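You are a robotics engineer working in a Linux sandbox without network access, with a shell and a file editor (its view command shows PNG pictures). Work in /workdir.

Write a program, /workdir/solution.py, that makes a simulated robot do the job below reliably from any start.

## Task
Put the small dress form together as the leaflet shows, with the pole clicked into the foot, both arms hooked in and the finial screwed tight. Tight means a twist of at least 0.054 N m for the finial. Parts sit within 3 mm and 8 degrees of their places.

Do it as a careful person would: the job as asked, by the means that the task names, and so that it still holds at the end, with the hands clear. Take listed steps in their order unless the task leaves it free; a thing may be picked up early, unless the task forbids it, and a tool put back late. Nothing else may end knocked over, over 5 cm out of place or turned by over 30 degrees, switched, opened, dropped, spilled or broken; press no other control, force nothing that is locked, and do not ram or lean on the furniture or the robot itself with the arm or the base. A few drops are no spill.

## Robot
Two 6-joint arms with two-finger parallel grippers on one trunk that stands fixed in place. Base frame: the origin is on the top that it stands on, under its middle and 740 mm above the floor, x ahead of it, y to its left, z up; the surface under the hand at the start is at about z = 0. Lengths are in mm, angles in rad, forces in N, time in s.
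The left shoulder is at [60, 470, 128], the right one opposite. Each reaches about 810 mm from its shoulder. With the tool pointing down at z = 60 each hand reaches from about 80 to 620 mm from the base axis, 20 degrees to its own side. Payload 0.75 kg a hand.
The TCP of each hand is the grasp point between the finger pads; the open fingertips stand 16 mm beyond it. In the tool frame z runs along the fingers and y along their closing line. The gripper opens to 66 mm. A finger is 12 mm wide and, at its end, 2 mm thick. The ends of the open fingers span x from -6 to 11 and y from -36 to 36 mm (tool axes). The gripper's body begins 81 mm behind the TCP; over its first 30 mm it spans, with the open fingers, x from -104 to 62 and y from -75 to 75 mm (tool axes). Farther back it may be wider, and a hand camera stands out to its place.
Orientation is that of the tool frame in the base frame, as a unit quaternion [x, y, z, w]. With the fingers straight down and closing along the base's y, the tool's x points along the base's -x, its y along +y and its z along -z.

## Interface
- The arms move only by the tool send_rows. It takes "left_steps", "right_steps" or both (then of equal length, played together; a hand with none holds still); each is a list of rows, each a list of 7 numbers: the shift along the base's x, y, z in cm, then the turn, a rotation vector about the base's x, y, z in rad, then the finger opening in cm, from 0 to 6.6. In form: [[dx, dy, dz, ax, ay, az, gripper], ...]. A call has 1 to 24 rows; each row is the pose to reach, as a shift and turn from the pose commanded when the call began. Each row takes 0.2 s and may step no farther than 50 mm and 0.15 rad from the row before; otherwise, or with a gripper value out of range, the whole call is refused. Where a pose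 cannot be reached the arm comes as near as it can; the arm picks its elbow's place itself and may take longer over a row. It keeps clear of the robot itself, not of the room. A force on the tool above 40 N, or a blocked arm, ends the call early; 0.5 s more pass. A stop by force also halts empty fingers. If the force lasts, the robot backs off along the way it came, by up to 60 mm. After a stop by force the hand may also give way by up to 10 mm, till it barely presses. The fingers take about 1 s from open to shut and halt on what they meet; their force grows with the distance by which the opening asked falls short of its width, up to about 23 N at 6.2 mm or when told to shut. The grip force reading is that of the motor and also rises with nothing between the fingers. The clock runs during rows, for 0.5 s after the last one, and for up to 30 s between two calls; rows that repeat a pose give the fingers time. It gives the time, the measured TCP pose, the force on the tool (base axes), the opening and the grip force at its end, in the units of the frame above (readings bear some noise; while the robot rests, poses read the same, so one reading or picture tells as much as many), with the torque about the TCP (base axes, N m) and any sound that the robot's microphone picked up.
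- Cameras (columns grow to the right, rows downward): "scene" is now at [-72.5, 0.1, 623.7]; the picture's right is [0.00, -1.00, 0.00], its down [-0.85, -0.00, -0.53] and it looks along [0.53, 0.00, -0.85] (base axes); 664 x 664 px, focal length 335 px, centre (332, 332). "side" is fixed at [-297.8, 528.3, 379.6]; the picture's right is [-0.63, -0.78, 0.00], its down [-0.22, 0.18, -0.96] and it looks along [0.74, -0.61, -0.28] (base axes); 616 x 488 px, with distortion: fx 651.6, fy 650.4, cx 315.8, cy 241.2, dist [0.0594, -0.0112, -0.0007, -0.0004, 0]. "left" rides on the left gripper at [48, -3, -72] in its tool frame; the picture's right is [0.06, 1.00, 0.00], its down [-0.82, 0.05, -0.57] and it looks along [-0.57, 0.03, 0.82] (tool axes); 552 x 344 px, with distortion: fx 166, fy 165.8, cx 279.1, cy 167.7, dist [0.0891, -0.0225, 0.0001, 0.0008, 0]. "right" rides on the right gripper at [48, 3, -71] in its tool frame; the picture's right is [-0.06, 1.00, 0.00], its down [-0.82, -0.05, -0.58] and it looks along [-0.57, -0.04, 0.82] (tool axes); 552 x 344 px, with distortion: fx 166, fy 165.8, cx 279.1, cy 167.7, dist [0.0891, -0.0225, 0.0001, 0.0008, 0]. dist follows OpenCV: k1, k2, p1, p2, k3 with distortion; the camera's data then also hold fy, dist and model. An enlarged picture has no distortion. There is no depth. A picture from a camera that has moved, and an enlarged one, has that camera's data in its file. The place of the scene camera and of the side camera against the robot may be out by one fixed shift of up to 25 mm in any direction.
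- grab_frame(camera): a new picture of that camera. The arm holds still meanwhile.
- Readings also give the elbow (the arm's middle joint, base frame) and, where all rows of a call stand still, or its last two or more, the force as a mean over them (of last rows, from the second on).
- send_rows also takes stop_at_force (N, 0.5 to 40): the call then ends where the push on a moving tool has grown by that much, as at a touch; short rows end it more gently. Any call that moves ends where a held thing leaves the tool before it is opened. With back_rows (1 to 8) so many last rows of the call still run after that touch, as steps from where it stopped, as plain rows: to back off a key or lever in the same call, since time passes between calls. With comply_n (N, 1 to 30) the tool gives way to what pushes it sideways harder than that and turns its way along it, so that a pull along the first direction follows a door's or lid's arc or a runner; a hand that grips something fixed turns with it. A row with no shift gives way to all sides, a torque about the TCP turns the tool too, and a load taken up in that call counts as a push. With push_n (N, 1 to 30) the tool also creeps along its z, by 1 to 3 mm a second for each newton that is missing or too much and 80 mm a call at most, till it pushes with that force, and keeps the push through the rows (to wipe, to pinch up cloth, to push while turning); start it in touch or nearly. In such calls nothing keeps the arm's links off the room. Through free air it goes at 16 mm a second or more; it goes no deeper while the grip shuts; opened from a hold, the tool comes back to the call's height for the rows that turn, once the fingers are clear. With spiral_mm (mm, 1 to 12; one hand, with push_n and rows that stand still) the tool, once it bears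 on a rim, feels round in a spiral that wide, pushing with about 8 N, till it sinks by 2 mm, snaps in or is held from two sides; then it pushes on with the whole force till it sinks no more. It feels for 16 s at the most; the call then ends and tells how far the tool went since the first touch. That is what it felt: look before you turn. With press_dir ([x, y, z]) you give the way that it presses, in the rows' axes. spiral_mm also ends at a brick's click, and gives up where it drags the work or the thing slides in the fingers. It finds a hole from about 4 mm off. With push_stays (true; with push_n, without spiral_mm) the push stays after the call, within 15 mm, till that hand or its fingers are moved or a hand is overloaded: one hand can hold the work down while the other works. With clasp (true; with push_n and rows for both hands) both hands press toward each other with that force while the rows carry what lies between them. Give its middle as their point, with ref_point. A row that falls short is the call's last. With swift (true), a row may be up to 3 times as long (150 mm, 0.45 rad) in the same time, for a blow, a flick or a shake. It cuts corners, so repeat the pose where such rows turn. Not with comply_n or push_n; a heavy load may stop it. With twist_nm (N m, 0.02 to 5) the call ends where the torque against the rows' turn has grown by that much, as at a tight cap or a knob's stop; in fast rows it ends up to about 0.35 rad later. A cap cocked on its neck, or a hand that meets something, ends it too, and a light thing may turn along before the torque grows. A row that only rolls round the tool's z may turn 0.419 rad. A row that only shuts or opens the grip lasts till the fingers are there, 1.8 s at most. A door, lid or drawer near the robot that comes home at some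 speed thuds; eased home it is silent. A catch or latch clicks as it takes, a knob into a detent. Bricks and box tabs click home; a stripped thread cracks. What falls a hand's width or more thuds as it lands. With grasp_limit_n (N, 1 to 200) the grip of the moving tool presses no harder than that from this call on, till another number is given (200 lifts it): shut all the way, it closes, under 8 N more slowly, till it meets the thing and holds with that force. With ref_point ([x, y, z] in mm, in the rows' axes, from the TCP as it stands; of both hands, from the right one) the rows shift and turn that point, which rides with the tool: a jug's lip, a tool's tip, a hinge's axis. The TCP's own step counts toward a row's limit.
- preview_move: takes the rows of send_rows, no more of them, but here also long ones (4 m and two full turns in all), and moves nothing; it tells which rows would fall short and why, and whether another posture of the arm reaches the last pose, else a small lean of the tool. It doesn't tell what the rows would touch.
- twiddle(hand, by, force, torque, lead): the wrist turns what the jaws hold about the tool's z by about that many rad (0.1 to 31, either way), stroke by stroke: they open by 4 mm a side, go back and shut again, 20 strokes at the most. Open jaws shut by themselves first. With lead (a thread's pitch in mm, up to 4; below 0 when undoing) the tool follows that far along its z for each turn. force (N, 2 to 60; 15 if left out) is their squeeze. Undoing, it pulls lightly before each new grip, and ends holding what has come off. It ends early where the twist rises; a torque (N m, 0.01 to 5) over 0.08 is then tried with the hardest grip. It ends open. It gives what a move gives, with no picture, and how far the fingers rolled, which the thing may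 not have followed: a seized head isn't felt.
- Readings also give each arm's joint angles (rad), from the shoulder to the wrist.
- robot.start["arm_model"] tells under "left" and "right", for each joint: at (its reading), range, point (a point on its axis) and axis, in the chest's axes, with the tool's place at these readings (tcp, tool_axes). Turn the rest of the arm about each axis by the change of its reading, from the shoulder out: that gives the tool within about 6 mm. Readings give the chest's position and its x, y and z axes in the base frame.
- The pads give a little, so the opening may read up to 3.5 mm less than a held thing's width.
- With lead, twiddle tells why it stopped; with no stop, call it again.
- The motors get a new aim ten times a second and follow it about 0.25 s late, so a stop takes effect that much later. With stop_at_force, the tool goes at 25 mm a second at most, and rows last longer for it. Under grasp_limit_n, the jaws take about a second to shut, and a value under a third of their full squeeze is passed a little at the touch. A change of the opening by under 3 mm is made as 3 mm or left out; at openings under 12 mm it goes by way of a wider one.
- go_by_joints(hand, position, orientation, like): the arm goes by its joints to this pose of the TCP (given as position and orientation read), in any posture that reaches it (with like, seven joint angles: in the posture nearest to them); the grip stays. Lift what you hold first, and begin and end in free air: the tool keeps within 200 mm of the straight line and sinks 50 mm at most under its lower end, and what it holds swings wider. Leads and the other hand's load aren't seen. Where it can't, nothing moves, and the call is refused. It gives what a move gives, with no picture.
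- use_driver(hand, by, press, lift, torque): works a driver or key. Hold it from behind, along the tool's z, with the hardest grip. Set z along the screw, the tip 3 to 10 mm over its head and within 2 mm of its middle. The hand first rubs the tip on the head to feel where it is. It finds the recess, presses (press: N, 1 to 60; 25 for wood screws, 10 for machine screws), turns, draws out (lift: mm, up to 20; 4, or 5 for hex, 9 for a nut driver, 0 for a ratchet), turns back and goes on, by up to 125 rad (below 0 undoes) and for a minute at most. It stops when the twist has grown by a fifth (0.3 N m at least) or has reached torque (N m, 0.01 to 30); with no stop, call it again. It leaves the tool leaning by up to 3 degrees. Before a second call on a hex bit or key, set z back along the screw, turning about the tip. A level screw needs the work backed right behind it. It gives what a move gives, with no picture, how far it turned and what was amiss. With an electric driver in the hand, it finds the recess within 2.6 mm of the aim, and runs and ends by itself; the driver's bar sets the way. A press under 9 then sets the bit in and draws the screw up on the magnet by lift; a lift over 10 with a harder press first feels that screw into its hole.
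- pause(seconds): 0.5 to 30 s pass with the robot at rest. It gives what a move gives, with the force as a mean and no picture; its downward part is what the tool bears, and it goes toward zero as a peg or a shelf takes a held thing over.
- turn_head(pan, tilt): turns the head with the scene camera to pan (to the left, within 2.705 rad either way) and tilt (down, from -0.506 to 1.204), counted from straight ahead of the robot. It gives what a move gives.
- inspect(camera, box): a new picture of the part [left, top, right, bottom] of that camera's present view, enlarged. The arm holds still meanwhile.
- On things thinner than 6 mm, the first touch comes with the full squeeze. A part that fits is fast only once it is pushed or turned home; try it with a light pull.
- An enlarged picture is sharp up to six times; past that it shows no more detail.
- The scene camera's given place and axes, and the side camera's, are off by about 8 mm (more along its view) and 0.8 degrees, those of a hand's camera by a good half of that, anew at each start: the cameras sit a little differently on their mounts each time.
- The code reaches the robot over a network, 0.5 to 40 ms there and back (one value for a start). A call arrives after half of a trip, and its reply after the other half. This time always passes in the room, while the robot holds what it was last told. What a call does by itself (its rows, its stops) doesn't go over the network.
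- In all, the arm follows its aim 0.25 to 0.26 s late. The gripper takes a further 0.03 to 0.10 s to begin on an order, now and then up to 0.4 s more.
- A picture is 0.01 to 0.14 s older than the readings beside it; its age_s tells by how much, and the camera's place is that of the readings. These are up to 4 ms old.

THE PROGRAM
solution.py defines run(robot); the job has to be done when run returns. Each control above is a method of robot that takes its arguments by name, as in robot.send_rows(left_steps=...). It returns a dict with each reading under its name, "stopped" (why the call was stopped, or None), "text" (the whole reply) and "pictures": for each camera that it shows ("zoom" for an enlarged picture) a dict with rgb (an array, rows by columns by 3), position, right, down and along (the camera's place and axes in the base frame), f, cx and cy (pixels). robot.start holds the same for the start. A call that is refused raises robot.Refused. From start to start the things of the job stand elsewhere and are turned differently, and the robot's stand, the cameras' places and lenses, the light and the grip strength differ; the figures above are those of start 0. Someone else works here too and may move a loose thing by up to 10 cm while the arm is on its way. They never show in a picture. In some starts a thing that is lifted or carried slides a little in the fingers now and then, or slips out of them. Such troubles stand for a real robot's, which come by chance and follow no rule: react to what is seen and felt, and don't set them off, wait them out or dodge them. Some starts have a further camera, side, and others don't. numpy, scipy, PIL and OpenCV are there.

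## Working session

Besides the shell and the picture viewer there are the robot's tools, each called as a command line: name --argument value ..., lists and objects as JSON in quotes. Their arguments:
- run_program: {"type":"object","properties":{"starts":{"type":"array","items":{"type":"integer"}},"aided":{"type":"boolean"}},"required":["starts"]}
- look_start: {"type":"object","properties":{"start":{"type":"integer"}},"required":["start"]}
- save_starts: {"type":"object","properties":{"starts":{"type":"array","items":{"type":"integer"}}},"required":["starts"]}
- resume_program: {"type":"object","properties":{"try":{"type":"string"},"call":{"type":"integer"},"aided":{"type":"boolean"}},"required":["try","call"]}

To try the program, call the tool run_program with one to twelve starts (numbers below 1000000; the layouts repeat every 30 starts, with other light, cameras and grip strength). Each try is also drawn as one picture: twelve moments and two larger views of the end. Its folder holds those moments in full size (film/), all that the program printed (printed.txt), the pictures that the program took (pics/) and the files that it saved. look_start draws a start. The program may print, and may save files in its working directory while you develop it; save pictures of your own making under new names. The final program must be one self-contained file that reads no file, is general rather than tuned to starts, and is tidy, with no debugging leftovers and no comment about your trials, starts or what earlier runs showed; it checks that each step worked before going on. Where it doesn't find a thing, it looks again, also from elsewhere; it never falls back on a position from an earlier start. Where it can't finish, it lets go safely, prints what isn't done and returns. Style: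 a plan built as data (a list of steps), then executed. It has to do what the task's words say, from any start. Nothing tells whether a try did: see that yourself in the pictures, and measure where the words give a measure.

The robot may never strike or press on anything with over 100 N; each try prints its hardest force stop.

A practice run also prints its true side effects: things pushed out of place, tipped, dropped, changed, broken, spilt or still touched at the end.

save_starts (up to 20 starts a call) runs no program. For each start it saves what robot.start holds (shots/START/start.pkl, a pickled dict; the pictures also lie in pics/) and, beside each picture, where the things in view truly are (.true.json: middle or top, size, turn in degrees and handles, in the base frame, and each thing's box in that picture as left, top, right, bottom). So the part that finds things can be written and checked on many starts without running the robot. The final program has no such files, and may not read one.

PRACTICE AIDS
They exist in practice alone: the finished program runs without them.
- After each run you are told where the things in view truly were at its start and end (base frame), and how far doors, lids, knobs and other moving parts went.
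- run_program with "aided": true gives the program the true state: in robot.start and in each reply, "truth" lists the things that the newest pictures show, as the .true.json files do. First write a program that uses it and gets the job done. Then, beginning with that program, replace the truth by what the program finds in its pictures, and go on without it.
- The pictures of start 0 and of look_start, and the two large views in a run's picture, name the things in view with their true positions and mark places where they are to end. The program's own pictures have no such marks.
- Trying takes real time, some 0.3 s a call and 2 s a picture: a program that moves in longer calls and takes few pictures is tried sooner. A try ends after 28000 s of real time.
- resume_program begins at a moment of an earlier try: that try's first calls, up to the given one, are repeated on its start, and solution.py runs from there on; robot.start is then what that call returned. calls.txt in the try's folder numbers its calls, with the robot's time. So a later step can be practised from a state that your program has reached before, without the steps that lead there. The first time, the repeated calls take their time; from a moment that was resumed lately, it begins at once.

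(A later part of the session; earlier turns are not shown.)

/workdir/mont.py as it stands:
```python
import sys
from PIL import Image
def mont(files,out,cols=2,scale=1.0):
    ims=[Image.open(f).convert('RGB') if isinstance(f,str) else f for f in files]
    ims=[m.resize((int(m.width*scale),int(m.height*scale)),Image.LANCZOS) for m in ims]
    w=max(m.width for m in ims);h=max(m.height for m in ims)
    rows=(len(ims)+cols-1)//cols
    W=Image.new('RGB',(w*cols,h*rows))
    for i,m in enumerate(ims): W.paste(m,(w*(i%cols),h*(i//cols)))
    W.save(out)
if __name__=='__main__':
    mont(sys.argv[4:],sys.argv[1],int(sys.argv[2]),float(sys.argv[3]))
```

View /workdir/m1.png

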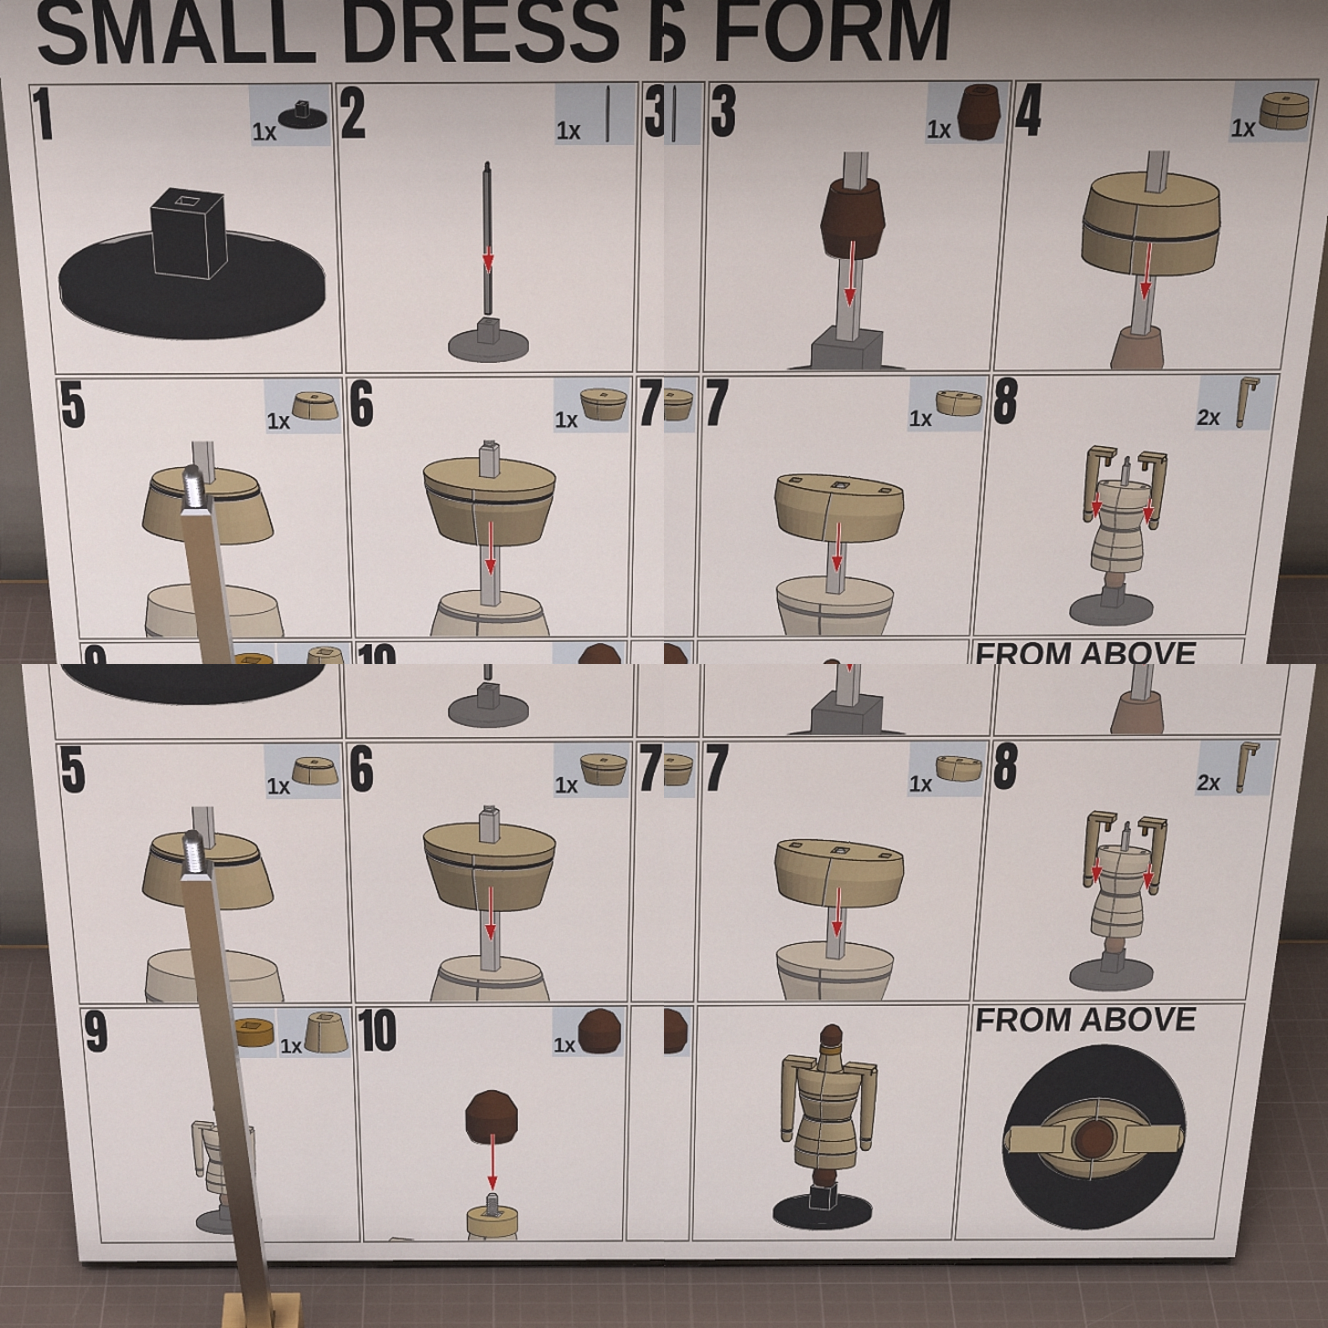

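View /workdir/m2.png

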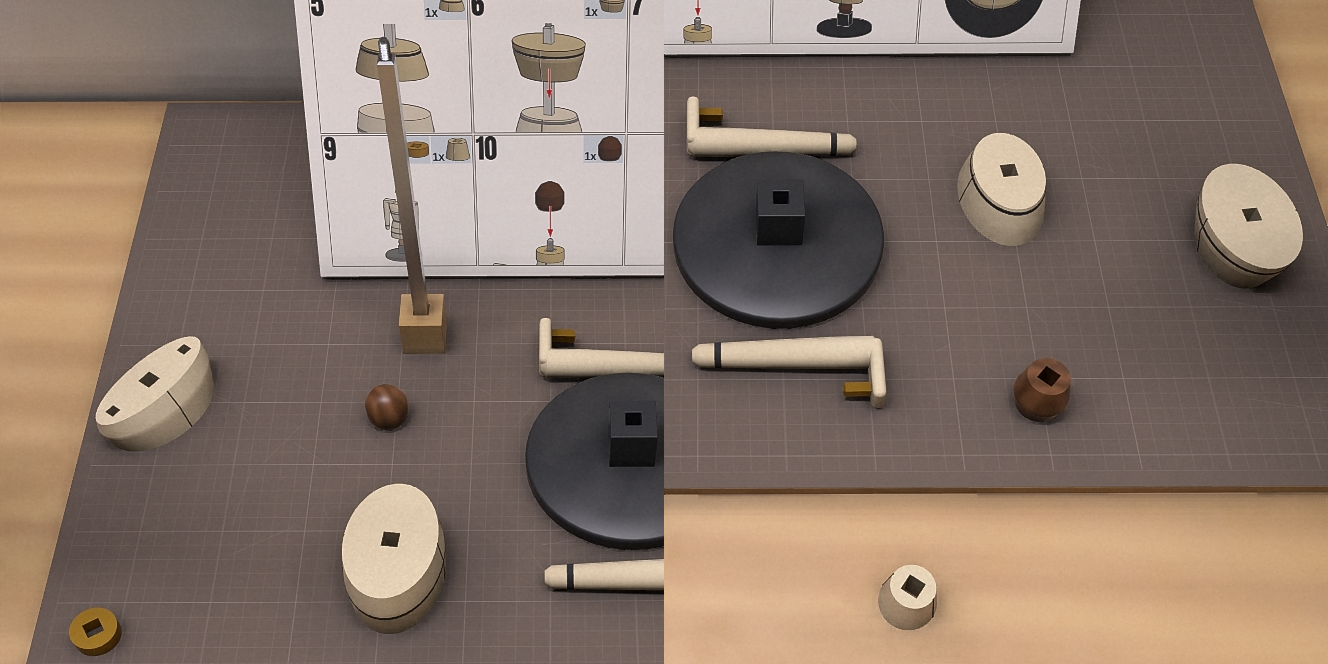

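```bash
cd /workdir; cat > truth.py <<'E'
import json,glob,pickle,numpy as np
def truth(s):
    T={}
    for cam in ['scene','side','left','right']:
        try: d=json.load(open(f'/workdir/shots/{s}/pics/000_{cam}.true.json'))
        except Exception: continue
        for t in d['things']:
            key=(t['name'],tuple(t['centre']))
            T.setdefault(key,t)
    return list(T.values())
E
python3 - <<'E'
from truth import *
import collections
S=collections.defaultdict(set)
for s in range(40):
    T=truth(s)
    f=[t for t in T if t['name']=='dress form foot'][0]
    a=np.radians(f['yaw']+90); R=np.array([[np.cos(a),np.sin(a)],[-np.sin(a),np.cos(a)]])
    o=f"{s:2d} foot {f['centre'][:2]} {f['yaw']+90:.0f}|"
    for t in sorted(T,key=lambda t:t['name']):
        S[t['name']].add((tuple(t['size']),tuple(t['foot_top_z']),t['tilt']))
        if t['name'] in('dress form foot','leaflet','brown project board'): continue
        p=R@(np.array(t['centre'][:2])-f['centre'][:2])
        o+=f" {t['name'][:2]}{t['name'].split()[-1][:2]} {p[0]:.0f},{p[1]:.0f},{t['yaw']-f['yaw']-90:.0f}"
    print(o)
for k,v in S.items(): print(k,v)
for s in range(40):
    d=pickle.load(open(f'shots/{s}/start.pkl','rb'))
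    p=d['pictures']
    print(s,d['left_position'],d['right_position'],p['scene']['position'],p['scene']['f'],p['scene']['rgb'].shape[:2],p['left']['f'],p['left']['rgb'].shape[:2],d['head pan, tilt'],p['side']['position'] if 'side' in p else None)
E
```

```text
 0 foot [380.0, -40.0] 0| chbl -6,-285,-173 fifi 38,155,-101 hibl -81,141,-6 nebl -233,-63,-35 nepl -122,312,-148 paar -100,-2,0 paar 86,2,-180 shbl 47,304,-36 sqpo 105,135,-90 wabl 35,-145,-173 wost -116,-147,-42
 1 foot [380.0, -40.0] 0| chbl -54,-249,31 fifi 58,175,-141 hibl -96,267,135 nebl -233,99,163 nepl 10,135,-105 paar -100,-2,0 paar 86,2,-180 shbl 21,314,47 sqpo 105,135,-90 wabl 66,-198,169 wost -110,-148,33
 2 foot [380.0, -40.0] 0| chbl 19,-301,87 fifi 88,-279,-131 hibl -64,257,-172 nebl -262,31,126 nepl 119,181,164 paar -100,-2,0 paar 86,2,-180 shbl 46,286,-131 sqpo 105,135,-90 wabl 80,-166,63 wost -120,-131,175
 3 foot [230.0, 10.0] 0| chbl -92,-258,148 fifi -4,-214,70 hibl -49,288,41 nebl -145,116,29 nepl 36,105,5 paar -100,-2,0 paar 86,2,-180 shbl 46,242,88 sqpo 101,135,-90 wabl 121,-274,-14 wost -110,-125,-90
 4 foot [380.0, -40.0] 0| chbl 49,-221,126 fifi 15,122,19 hibl -84,252,121 nebl -261,91,-153 nepl 121,-121,98 paar -100,-2,0 paar 86,2,-180 shbl 41,298,53 sqpo 105,135,-90 wabl 37,-118,14 wost -66,-104,104
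 5 foot [330.0, 10.0] 0| chbl 19,-157,21 fifi -46,-315,-43 hibl -110,259,21 nebl -278,104,-164 nepl -3,217,68 paar -100,-2,0 paar 86,2,-180 shbl 22,305,135 sqpo 105,135,-90 wabl 122,-271,-152 wost -116,-116,-54
 6 foot [380.0, -40.0] 0| chbl -88,-210,175 fifi 102,-100,-99 hibl -16,148,132 nebl -277,38,5 nepl 118,96,171 paar -100,-2,0 paar 86,2,-180 shbl 91,269,-20 sqpo 105,135,-90 wabl 30,-180,113 wost -110,-125,-90
 7 foot [380.0, 60.0] 0| chbl -29,-267,113 fifi 86,-315,-61 hibl 10,260,6 nebl -156,169,9 nepl 71,-121,175 paar -100,-2,0 paar 86,2,-180 shbl -10,125,-6 sqpo 105,135,-90 wabl 95,-220,-102 wost -104,-113,-175
 8 foot [230.0, 10.0] 0| chbl -83,-261,-16 fifi 124,-170,-25 hibl -91,151,36 nebl -244,90,-74 nepl 52,303,-27 paar -100,-2,0 paar 86,2,-180 shbl 43,204,99 sqpo 105,135,-90 wabl 84,-306,64 wost -55,-124,-46
 9 foot [380.0, 60.0] 0| chbl -6,-171,-125 fifi -10,-296,-149 hibl -113,286,-12 nebl -132,132,47 nepl 111,239,171 paar -100,-2,0 paar 86,2,-180 shbl 1,238,54 sqpo 105,135,-90 wabl 129,-312,179 wost -116,-146,-69
10 foot [230.0, 10.0] 0| chbl -84,-283,-129 fifi 28,-101,-4 hibl -47,156,103 nebl -223,111,60 nepl -7,309,-176 paar -100,-2,0 paar 86,2,-180 shbl 49,139,100 sqpo 105,135,-90 wabl 89,-287,3 wost -108,-92,26
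11 foot [280.0, 10.0] 0| chbl -27,-267,35 fifi -54,126,-42 hibl -145,281,133 nebl -138,99,-161 nepl 21,100,-167 paar -100,-2,0 paar 86,2,-180 shbl 96,217,170 sqpo 105,135,-90 wabl 61,-161,0 wost -110,-125,-90
12 foot [330.0, 10.0] 0| chbl 1,-186,-63 fifi -93,-215,88 hibl -92,319,136 nebl -176,193,39 nepl 53,119,-125 paar -100,-2,0 paar 86,2,-180 shbl 43,294,-97 sqpo 105,135,-90 wabl 107,-153,105 wost -118,-104,-77
13 foot [230.0, 10.0] 0| chbl -22,-131,-90 fifi 97,-251,-57 hibl -87,168,-130 nebl -254,209,-95 nepl -56,319,-28 paar -100,-2,0 paar 86,2,-180 shbl 71,216,-174 sqpo 105,135,-90 wabl 100,-117,15 wost -92,-101,-100
14 foot [380.0, -40.0] 0| chbl -30,-236,180 fifi 119,182,-126 hibl 27,231,158 nebl -228,71,38 nepl 17,307,-146 paar -100,-2,0 paar 86,2,-180 shbl 12,120,-175 sqpo 105,135,-90 wabl 70,-185,19 wost -93,-148,-21
15 foot [230.0, 10.0] 0| chbl -91,-246,22 fifi -53,151,-52 hibl -96,302,127 nebl -110,125,-90 nepl -76,-171,99 paar -100,-2,0 paar 86,2,-180 shbl 34,294,-80 sqpo 105,135,-90 wabl 82,-211,-82 wost -110,-125,-90
16 foot [280.0, 10.0] 0| chbl -75,-205,174 fifi 16,-125,-50 hibl -127,296,167 nebl -150,138,-144 nepl 3,115,12 paar -100,-2,0 paar 86,2,-180 shbl 52,268,37 sqpo 105,135,-90 wabl 90,-185,-93 wost -119,-104,-147
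17 foot [230.0, 10.0] 0| chbl 10,-224,-80 fifi -93,-233,-105 hibl -85,220,-82 nebl -165,186,-18 nepl 75,212,103 paar -100,-2,0 paar 86,2,-180 shbl 14,293,-58 sqpo 105,135,-90 wabl 141,-296,-129 wost -110,-125,-90
18 foot [280.0, 10.0] 0| chbl -55,-291,-13 fifi -77,-173,-3 hibl -114,316,51 nebl -112,218,29 nepl -2,129,134 paar -100,-2,0 paar 86,2,-180 shbl 39,249,-84 sqpo 105,135,-90 wabl 48,-229,-88 wost -45,-102,-167
19 foot [380.0, -40.0] 0| chbl -34,-298,-110 fifi 18,130,-74 hibl -135,284,-162 nebl -151,192,-114 nepl -46,283,-28 paar -100,-2,0 paar 86,2,-180 shbl 89,216,139 sqpo 105,135,-90 wabl 102,-296,-161 wost -110,-125,-90
20 foot [330.0, -40.0] 0| chbl 95,-264,-48 fifi -60,-225,64 hibl -85,165,-5 nebl -165,161,72 nepl 23,132,-30 paar -100,-2,0 paar 86,2,-180 shbl -18,296,102 sqpo 105,135,-90 wabl 38,-116,2 wost -65,-110,51
21 foot [280.0, 10.0] 0| chbl -92,-203,-36 fifi 63,131,175 hibl -179,256,150 nebl -160,173,6 nepl 75,-184,127 paar -100,-2,0 paar 86,2,-180 shbl 47,220,-101 sqpo 105,135,-90 wabl 89,-305,27 wost -68,-120,-176
22 foot [230.0, 10.0] 0| chbl 43,-309,179 fifi -26,-215,178 hibl -133,268,-87 nebl -157,180,5 nepl 117,259,-7 paar -100,-2,0 paar 86,2,-180 shbl 17,300,162 sqpo 105,135,-90 wabl 76,-220,6 wost -72,-111,-78
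23 foot [230.0, 10.0] 0| chbl -40,-262,-58 fifi -33,-101,-158 hibl -77,244,-109 nebl -263,98,-61 nepl 104,-86,156 paar -100,-2,0 paar 86,2,-180 shbl 96,235,82 sqpo 105,135,-90 wabl 88,-288,86 wost -100,-115,-179
24 foot [230.0, 10.0] 0| chbl -63,-232,177 fifi 123,-116,-32 hibl -80,145,71 nebl -275,-107,-141 nepl -23,-97,-114 paar -100,-2,0 paar 86,2,-180 shbl 46,306,22 sqpo 105,135,-90 wabl 171,-285,-152 wost -110,-125,-90
25 foot [230.0, 10.0] 0| chbl 3,-314,175 fifi 64,-254,1 hibl -50,209,124 nebl -179,142,-63 nepl 18,115,-54 paar -100,-2,0 paar 86,2,-180 shbl 63,204,144 sqpo 105,135,-90 wabl 180,-271,-20 wost -94,-142,77
26 foot [230.0, 10.0] 0| chbl -11,-261,-80 fifi 73,-186,107 hibl -77,300,75 nebl -145,129,26 nepl -92,98,-40 paar -100,-2,0 paar 86,2,-180 shbl 83,264,-140 sqpo 105,135,-90 wabl 128,-304,152 wost -110,-125,-90
27 foot [230.0, 10.0] 0| chbl -18,-303,-179 fifi -62,-180,-142 hibl -50,276,-64 nebl -143,157,-172 nepl -16,121,37 paar -100,-2,0 paar 86,2,-180 shbl 84,219,-166 sqpo 105,135,-90 wabl 79,-169,71 wost -110,-125,-90
28 foot [230.0, 10.0] 0| chbl -77,-274,104 fifi 119,-243,-179 hibl -85,220,-82 nebl -154,167,87 nepl -10,212,-50 paar -100,-2,0 paar 86,2,-180 shbl 24,135,-94 sqpo 105,135,-90 wabl 75,-143,175 wost -110,-125,-90
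29 foot [230.0, 10.0] 0| chbl -71,-271,-170 fifi -56,136,180 hibl -118,278,-134 nebl -176,122,-40 nepl 55,-141,-53 paar -100,-2,0 paar 86,2,-180 shbl 55,303,-165 sqpo 101,131,-90 wabl 79,-304,163 wost -90,-148,115
30 foot [380.0, -40.0] 0| chbl -6,-285,-173 fifi 38,155,-101 hibl -81,141,-6 nebl -233,-63,-35 nepl -122,312,-148 paar -100,-2,0 paar 86,2,-180 shbl 47,304,-36 sqpo 105,135,-90 wabl 35,-145,-173 wost -116,-147,-42
31 foot [380.0, -40.0] 0| chbl -54,-249,31 fifi 58,175,-141 hibl -96,267,135 nebl -233,99,163 nepl 10,135,-105 paar -100,-2,0 paar 86,2,-180 shbl 21,314,47 sqpo 105,135,-90 wabl 66,-198,169 wost -110,-148,33
32 foot [380.0, -40.0] 0| chbl 19,-301,87 fifi 88,-279,-131 hibl -64,257,-172 nebl -262,31,126 nepl 119,181,164 paar -100,-2,0 paar 86,2,-180 shbl 46,286,-131 sqpo 105,135,-90 wabl 80,-166,63 wost -120,-131,175
33 foot [230.0, 10.0] 0| chbl -92,-258,148 fifi -4,-214,70 hibl -49,288,41 nebl -145,116,29 nepl 36,105,5 paar -100,-2,0 paar 86,2,-180 shbl 46,242,88 sqpo 105,135,-90 wabl 121,-274,-14 wost -110,-125,-90
34 foot [380.0, -40.0] 0| chbl 49,-221,126 fifi 15,122,19 hibl -84,252,121 nebl -261,91,-153 nepl 121,-121,98 paar -100,-2,0 paar 86,2,-180 shbl 41,298,53 sqpo 105,135,-90 wabl 37,-118,14 wost -66,-104,104
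35 foot [330.0, 10.0] 0| chbl 19,-157,21 fifi -46,-315,-43 hibl -110,259,21 nebl -278,104,-164 nepl -3,217,68 paar -100,-2,0 paar 86,2,-180 shbl 22,305,135 sqpo 105,135,-90 wabl 122,-271,-152 wost -116,-116,-54
36 foot [380.0, -40.0] 0| chbl -88,-210,175 fifi 102,-100,-99 hibl -16,148,132 nebl -277,38,5 nepl 118,96,171 paar -100,-2,0 paar 86,2,-180 shbl 91,269,-19 sqpo 105,135,-90 wabl 30,-180,113 wost -110,-125,-90
37 foot [380.0, 60.0] 0| chbl -29,-267,113 fifi 86,-315,-61 hibl 10,260,7 nebl -156,169,9 nepl 71,-121,176 paar -100,-2,0 paar 86,2,-180 shbl -10,125,-6 sqpo 105,135,-90 wabl 95,-220,-102 wost -104,-113,-175
38 foot [230.0, 10.0] 0| chbl -83,-261,-17 fifi 124,-170,-25 hibl -91,151,36 nebl -244,90,-74 nepl 52,303,-27 paar -100,-2,0 paar 86,2,-180 shbl 43,204,99 sqpo 105,135,-90 wabl 84,-306,64 wost -55,-124,-46
39 foot [380.0, 60.0] 0| chbl -6,-171,-125 fifi -10,-296,-149 hibl -113,286,-12 nebl -132,132,47 nepl 111,239,171 paar -100,-2,0 paar 86,2,-180 shbl 1,238,54 sqpo 105,135,-90 wabl 129,-312,179 wost -116,-146,-69
brown project board {((700.0, 520.0, 37.0), (0.0, 37.0), 0)}
chest block {((80.0, 56.0, 34.0), (9.0, 43.0), 0)}
dress form foot {((132.0, 132.0, 45.0), (9.0, 54.0), 0)}
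finial {((27.0, 27.0, 25.0), (9.0, 34.0), 0)}
hip block {((84.0, 58.0, 38.0), (9.0, 47.0), 0), ((84.0, 58.0, 38.0), (-3.0, 56.0), 12)}
leaflet {((420.0, 193.0, 265.0), (9.0, 274.0), 0)}
neck block {((33.0, 31.0, 22.0), (-3.0, 37.0), 27), ((33.0, 31.0, 22.0), (9.0, 31.0), 0), ((33.0, 31.0, 22.0), (-3.0, 40.0), 34), ((33.0, 31.0, 22.0), (0.0, 22.0), 0)}
neck plate {((27.0, 27.0, 9.0), (9.0, 18.0), 0)}
padded arm {((43.0, 19.0, 111.0), (6.0, 29.0), 88)}
shoulder block {((88.0, 56.0, 27.0), (9.0, 36.0), 0)}
square pole {((9.0, 9.0, 228.0), (9.0, 237.0), 0), ((9.0, 9.0, 228.0), (9.0, 238.0), 2), ((9.0, 9.0, 228.0), (9.0, 238.0), 3)}
waist block {((78.0, 54.0, 27.0), (9.0, 36.0), 0)}
wooden stem {((32.0, 32.0, 30.0), (9.0, 39.0), 0)}
0 [359.4, 215.0, 226.0] [338.8, -102.2, 224.5] [-7.250e+01  1.000e-01  6.237e+02] 335.1 (664, 664) 166.0 (344, 552) [0.002, 1.014] [-297.8  528.3  379.6]
1 [324.3, 143.7, 277.1] [315.8, -160.7, 265.4] [-61.4   1.2 635.5] 327.0 (664, 664) 166.0 (344, 552) [0.012, 0.887] [484.9 727.7 405.6]
2 [340.7, 98.1, 224.5] [322.2, -146.6, 259.6] [-66.7  -4.7 629.5] 277.6 (664, 664) 166.0 (344, 552) [-0.051, 0.949] [-284.3  516.6  406.9]
3 [341.4, 93.9, 225.3] [302.3, -185.1, 254.1] [-74.7   9.  622.2] 272.1 (664, 664) 166.0 (344, 552) [0.105, 1.031] [-430.7  616.2  458.2]
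4 [343.2, 88.0, 224.6] [312.6, -167.3, 268.4] [-77.1  -3.  619.6] 292.4 (664, 664) 166.0 (344, 552) [-0.037, 1.061] [248.5 785.6 338.5]
5 [317.5, 157.7, 249.8] [317.5, -158.3, 258.9] [-75.1   3.9 621.3] 322.0 (664, 664) 166.0 (344, 552) [0.047, 1.042] [422.5 808.3 487.5]
6 [343.9, 86.0, 224.4] [325.4, -141.2, 270.9] [-59.6   6.7 638. ] 263.3 (664, 664) 166.0 (344, 552) [0.066, 0.862] [-251.6 -522.6  384.5]
7 [336.2, 112.2, 225.1] [325.3, -141.4, 261.1] [-53.4   2.2 646.3] 329.4 (664, 664) 166.0 (344, 552) [0.021, 0.782] [ 66.7 800.4 417.3]
8 [317.8, 156.5, 225.6] [317.9, -155.8, 226.0] [-76.2  -5.5 620.4] 305.7 (664, 664) 166.0 (344, 552) [-0.066, 1.051] [-372.6 -587.2  481. ]
9 [316.3, 160.4, 225.4] [331.3, -125.5, 225.2] [-61.5  14.8 636.6] 335.7 (664, 664) 166.0 (344, 552) [0.148, 0.876] [-320.3 -549.7  366.1]
10 [313.7, 165.1, 290.2] [318.7, -155.3, 261.8] [-74.  -11.6 623. ] 259.3 (664, 664) 166.0 (344, 552) [-0.134, 1.023] [-406.4  619.4  369.3]
11 [322.2, 146.1, 225.8] [341.2, -94.1, 224.6] [-78.5   9.7 618.9] 339.0 (664, 664) 166.0 (344, 552) [0.119, 1.07] [-299.  -569.9  420.5]
12 [328.8, 131.2, 225.9] [328.5, -132.6, 270.1] [-76.2  28.3 624.6] 260.9 (664, 664) 166.0 (344, 552) [0.325, 1.004] [-242.1 -574.5  325.6]
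13 [317.8, 157.4, 264.4] [336.3, -111.5, 252.5] [-74.7  20.5 623.9] 272.8 (664, 664) 166.0 (344, 552) [0.236, 1.012] [-345.6 -530.   513.3]
14 [329.3, 130.4, 267.0] [331.5, -125.0, 225.1] [-60.1  -7.  637.4] 259.4 (664, 664) 166.0 (344, 552) [-0.07, 0.867] [-222.7  490.5  505.5]
15 [315.1, 162.6, 280.2] [329.2, -128.8, 225.4] [-79.5  14.1 618.5] 293.6 (664, 664) 166.0 (344, 552) [0.173, 1.075] [-268.8 -636.1  373.2]
16 [321.8, 148.1, 225.8] [321.4, -149.3, 225.3] [-66.5  26.1 633.7] 263.2 (664, 664) 166.0 (344, 552) [0.272, 0.906] [-320.2  610.2  504. ]
17 [317.7, 156.7, 225.7] [321.9, -147.4, 224.8] [-7.750e+01 -5.000e-01  6.192e+02] 291.1 (664, 664) 166.0 (344, 552) [-0.005, 1.066] [ 297.8 1186.6  522.6]
18 [320.2, 153.2, 265.7] [320.9, -149.9, 225.9] [-63.3  10.1 633.8] 286.3 (664, 664) 166.0 (344, 552) [0.105, 0.906] [-202.1 -597.7  474.6]
19 [322.7, 146.7, 226.0] [325.9, -138.2, 225.2] [-54.4 -11.7 645.8] 259.1 (664, 664) 166.0 (344, 552) [-0.112, 0.787] [-281.3  567.9  377. ]
20 [346.3, 75.5, 224.0] [345.1, -236.0, 256.2] [-68.8 -10.9 627.9] 287.5 (664, 664) 166.0 (344, 552) [-0.119, 0.967] [516.6 743.8 400.6]
21 [332.7, 122.0, 225.7] [303.9, -181.7, 290.0] [-82.   -2.4 615.6] 268.1 (664, 664) 166.0 (344, 552) [-0.03, 1.112] [472.1 765.7 323.6]
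22 [311.9, 169.4, 261.0] [326.7, -137.2, 226.0] [-68.2   5.2 628. ] 294.6 (664, 664) 166.0 (344, 552) [0.058, 0.965] [-354.5  589.2  491.7]
23 [285.5, 51.8, 276.2] [346.8, -233.3, 251.5] [-81.8  -3.9 615.9] 249.8 (664, 664) 166.0 (344, 552) [-0.049, 1.108] [-435.4  538.1  433.9]
24 [332.7, 122.4, 250.2] [367.8, -200.4, 225.7] [-84.7   4.5 613.7] 308.7 (664, 664) 166.0 (344, 552) [0.059, 1.136] [-353.7  709.4  407.2]
25 [349.5, 60.2, 223.8] [304.5, -180.9, 266.5] [-8.200e+01 -5.000e-01  6.155e+02] 304.8 (664, 664) 166.0 (344, 552) [-0.007, 1.112] [-358.9  602.4  307.8]
26 [276.8, 88.0, 280.2] [321.8, -148.7, 271.0] [-80.1   2.5 617.1] 260.2 (664, 664) 166.0 (344, 552) [0.031, 1.093] [-403.8 -639.   433.4]
27 [320.7, 150.4, 225.2] [326.9, -136.0, 225.0] [-74.4   4.5 622. ] 290.4 (664, 664) 166.0 (344, 552) [0.052, 1.033] [188.1 777.8 387.6]
28 [327.1, 135.4, 272.5] [332.5, -121.8, 225.4] [-90.5  -3.1 609.6] 253.8 (664, 664) 166.0 (344, 552) [-0.045, 1.192] [-349.3  555.6  423.7]
29 [345.9, 100.5, 225.4] [315.6, -162.0, 225.9] [-78.    5.9 618.9] 307.9 (664, 664) 166.0 (344, 552) [0.072, 1.07] [-335.7  681.2  407.2]
30 [311.3, 170.4, 251.9] [336.6, -110.7, 224.7] [-72.2   1.3 623.9] 282.1 (664, 664) 166.0 (344, 552) [0.016, 1.011] [ 68.6 730.9 423.8]
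31 [333.8, 120.9, 269.0] [324.0, -144.4, 273.1] [-63.6  -5.9 633. ] 322.1 (664, 664) 166.0 (344, 552) [-0.061, 0.913] [ 609.  -678.2  435.9]
32 [340.2, 99.5, 224.6] [313.6, -163.9, 253.6] [-66.8  -3.3 629.3] 279.9 (664, 664) 166.0 (344, 552) [-0.035, 0.951] [111.  736.1 381.9]
33 [397.0, 133.9, 225.0] [314.7, -162.9, 251.7] [-79.    3.6 618.1] 282.2 (664, 664) 166.0 (344, 552) [0.044, 1.08] [-360.7  681.9  436.8]
34 [323.5, 145.7, 268.7] [359.4, -214.9, 226.0] [-71.3  -2.7 624.8] 343.8 (664, 664) 166.0 (344, 552) [-0.031, 1.002] [132.2 751.4 412.4]
35 [339.8, 101.4, 262.8] [310.4, -171.5, 258.0] [-72.4   7.1 624.1] 315.4 (664, 664) 166.0 (344, 552) [0.08, 1.011] [-26.6 780.4 508.5]
36 [276.8, 88.4, 276.3] [302.4, -184.5, 263.4] [-68.7 -19.4 629.5] 262.5 (664, 664) 166.0 (344, 552) [-0.209, 0.949] [111.  710.6 398.7]
37 [333.5, 120.2, 225.1] [326.3, -137.6, 270.7] [-52.7  -4.8 647.5] 259.8 (664, 664) 166.0 (344, 552) [-0.045, 0.771] [116.5 807.  436.6]
38 [319.5, 154.5, 225.9] [325.0, -141.0, 225.8] [-85.2   1.2 613.2] 286.9 (664, 664) 166.0 (344, 552) [0.016, 1.143] [-369.   563.1  510.6]
39 [366.6, 202.5, 225.2] [339.4, -101.7, 224.5] [-61.8  16.  636.7] 341.5 (664, 664) 166.0 (344, 552) [0.161, 0.876] [287.4 876.4 464.4]
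```

look_start --start 3

```text
clock: 0.0
left_position: [341.4, 93.9, 225.3]
left_orientation: [-0.003, 1.0, 0.003, -0.003]
left_contact_force: [0.0, 0.1, -0.8]
left_torque: [0.01, 0.02, 0.02]
left_gripper_width: 65.9
left_finger_force: 0.0
left_joint angles: [0.929, 0.415, 0.0, 0.998, 0.002, 1.738, 0.934]
left_elbow: [164.9, 329.1, 378.0]
right_position: [302.3, -185.1, 254.1]
right_orientation: [-0.002, 1.0, -0.003, -0.003]
right_contact_force: [0.0, -0.2, -0.2]
right_torque: [0.0, -0.04, -0.03]
right_gripper_width: 65.9
right_finger_force: 0.1
right_joint angles: [0.866, 0.059, 0.0, 1.41, 0.0, 1.681, 0.862]
right_elbow: [110.0, -410.8, 424.0]
chest position: [0.2, 0.1, 128.2]
chest axes: [[1.0, 0.0004, 0.0], [-0.0004, 1.0, 0.0], [0.0, 0.0, 1.0]]
head pan, tilt: [0.105, 1.031]
pictures: runs/004_start3/pics/000_scene.png, runs/004_start3/pics/000_right.png, runs/004_start3/pics/000_left.png, runs/004_start3/pics/000_side.png
```

View /workdir/runs/003_start0/film.png

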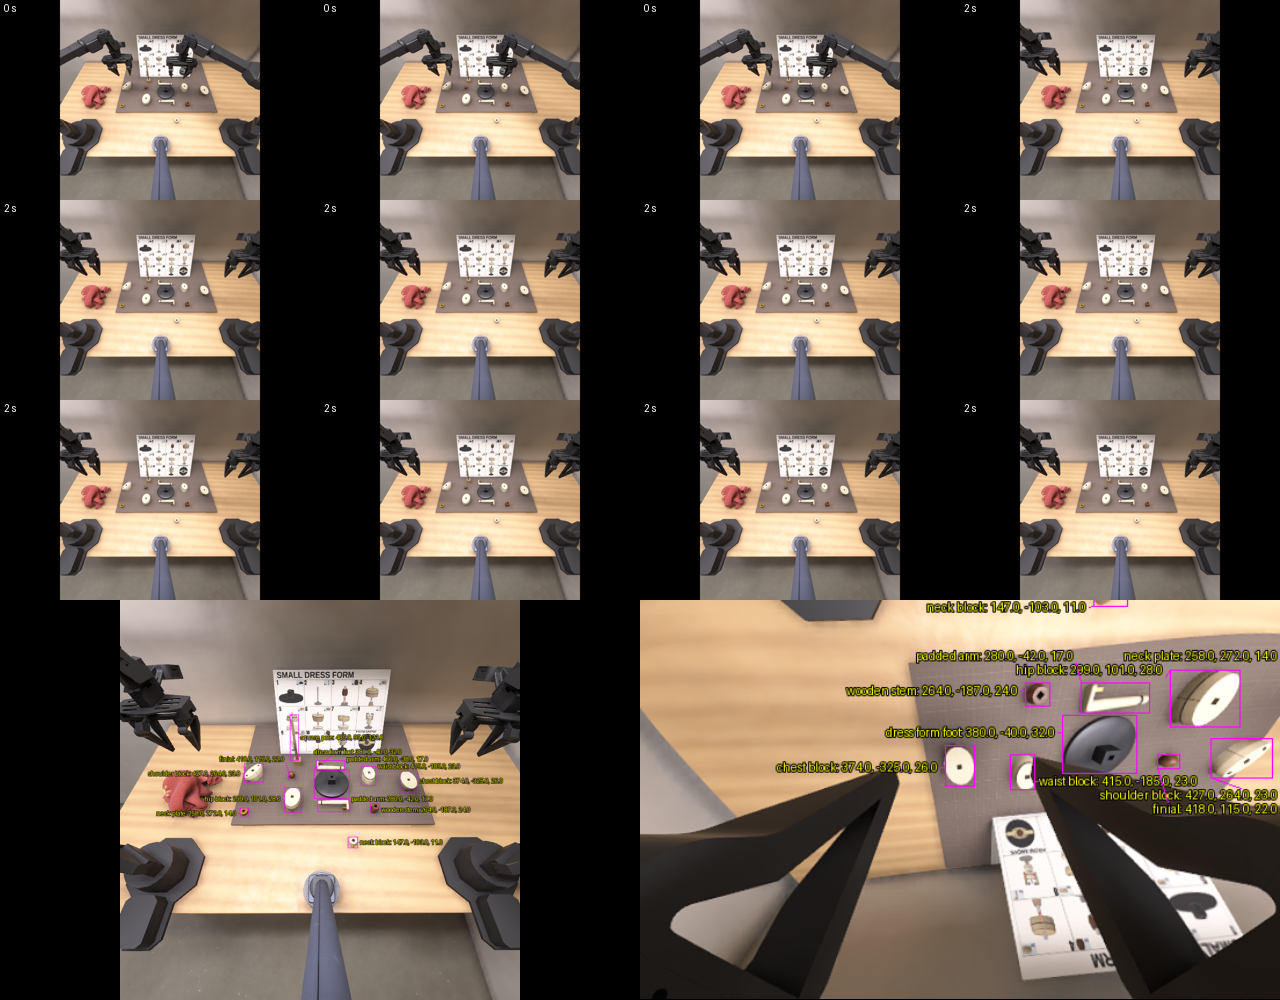

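```bash
cd /workdir
cat > solution.py <<'E'
import numpy as np, pickle, os, sys, time
from scipy.spatial.transform import Rotation as Rot
LOG=[]
def run(robot):
    print(os.getcwd(), os.path.exists('/workdir/truth.py'), os.cpu_count())
    cmd={h:[np.array(robot.start[h+'_position']),Rot.from_quat(robot.start[h+'_orientation'])] for h in('left','right')}
    def log(tag,r):
        LOG.append((tag,{h:(cmd[h][0].copy(),cmd[h][1].as_quat()) for h in cmd},{k:v for k,v in r.items() if k!='pictures'}))
    def mv(h,p=None,R=None,g=6.6,step=40,hold=0,tag='mv',**kw):
        p=cmd[h][0] if p is None else np.array(p,float); R=cmd[h][1] if R is None else R
        d=p-cmd[h][0]; w=(R*cmd[h][1].inv()).as_rotvec()
        n=int(max(1,np.ceil(np.linalg.norm(d)/step),np.ceil(np.linalg.norm(w)/.14)))
        rows=[[*(d*i/n/10),*(w*i/n),g] for i in range(1,n+1)]
        rows+=[rows[-1]]*hold
        r=robot.send_rows(**{h+'_steps':rows},**kw)
        cmd[h]=[p,R]
        if r['stopped']: print(tag,r['stopped'])
        log(tag,r); return r
    log('start',robot.start)
    D=Rot.from_quat([0,1,0,0])
    mv('left',[300,300,320],D); mv('right',[300,-300,320],D)
    t=time.time()
    for ax in range(3):
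        for s in [1]*8+[-1]*16+[1]*8:
            e=np.zeros(3);e[ax]=s*2
            mv('left',cmd['left'][0]+e,tag=f'step{ax}')
    for i in range(3): log('pause',robot.pause(seconds=2))
    print(time.time()-t)
    rng=np.random.default_rng(0)
    for i in range(40):
        h=['left','right'][i%2]; s=[1,-1][i%2]
        R=Rot.from_euler('z',rng.uniform(-1.6,0)*s)*Rot.from_euler('y',-rng.uniform(0,1))*D
        mv(h,[rng.uniform(250,380),s*rng.uniform(150,300),rng.uniform(300,360)],R,tag='rand',hold=i%4//2*3)
        log('pause',robot.pause(seconds=1))
    print(time.time()-t)
    pickle.dump(LOG,open('log.pkl','wb'))
E
```

```text
(no output)
```

run_program --starts '[0]'

```text
start 0: the program ran to its end; ended at 215 s after 181 calls; force stops 0; side effects: none; picture: runs/005_start0/film.png
truly, at the start (base frame, mm): wooden stem middle [264.0, -187.0, 24.0], turned -42.0 degrees; hip block middle [299.0, 101.0, 28.0], turned -6.0 degrees; waist block middle [415.0, -185.0, 23.0], turned -173.0 degrees; chest block middle [374.0, -325.0, 26.0], turned -173.0 degrees; shoulder block middle [427.0, 264.0, 23.0], turned -36.0 degrees; neck block middle [147.0, -103.0, 11.0], turned -35.0 degrees; neck plate middle [258.0, 272.0, 14.0], turned -148.0 degrees; padded arm middle [280.0, -42.0, 17.0], turned 0.0 degrees; padded arm middle [466.0, -38.0, 17.0], turned -180.0 degrees; square pole middle [485.0, 95.0, 123.0], turned -90.0 degrees; finial middle [418.0, 115.0, 22.0], turned -101.0 degrees; dress form foot middle [380.0, -40.0, 32.0], turned -90.0 degrees; brown project board middle [470.0, -40.0, 19.0], turned -90.0 degrees; leaflet middle [634.0, -40.0, 142.0], turned -90.0 degrees
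truly, at the end (base frame, mm): wooden stem middle [264.0, -187.0, 24.0], turned -42.0 degrees; hip block middle [299.0, 101.0, 28.0], turned -6.0 degrees; waist block middle [415.0, -185.0, 23.0], turned -173.0 degrees; chest block middle [374.0, -325.0, 26.0], turned -173.0 degrees; shoulder block middle [427.0, 264.0, 23.0], turned -36.0 degrees; neck block middle [147.0, -103.0, 11.0], turned -35.0 degrees; neck plate middle [258.0, 272.0, 14.0], turned -148.0 degrees; padded arm middle [280.0, -42.0, 17.0], turned 0.0 degrees; padded arm middle [466.0, -38.0, 17.0], turned -180.0 degrees; square pole middle [485.0, 95.0, 123.0], turned -90.0 degrees; finial middle [418.0, 115.0, 22.0], turned -101.0 degrees; dress form foot middle [380.0, -40.0, 32.0], turned -90.0 degrees; brown project board middle [470.0, -40.0, 19.0], turned -90.0 degrees
/workdir/runs/005_start0 True 2
34.82123255729675
96.03650426864624
```

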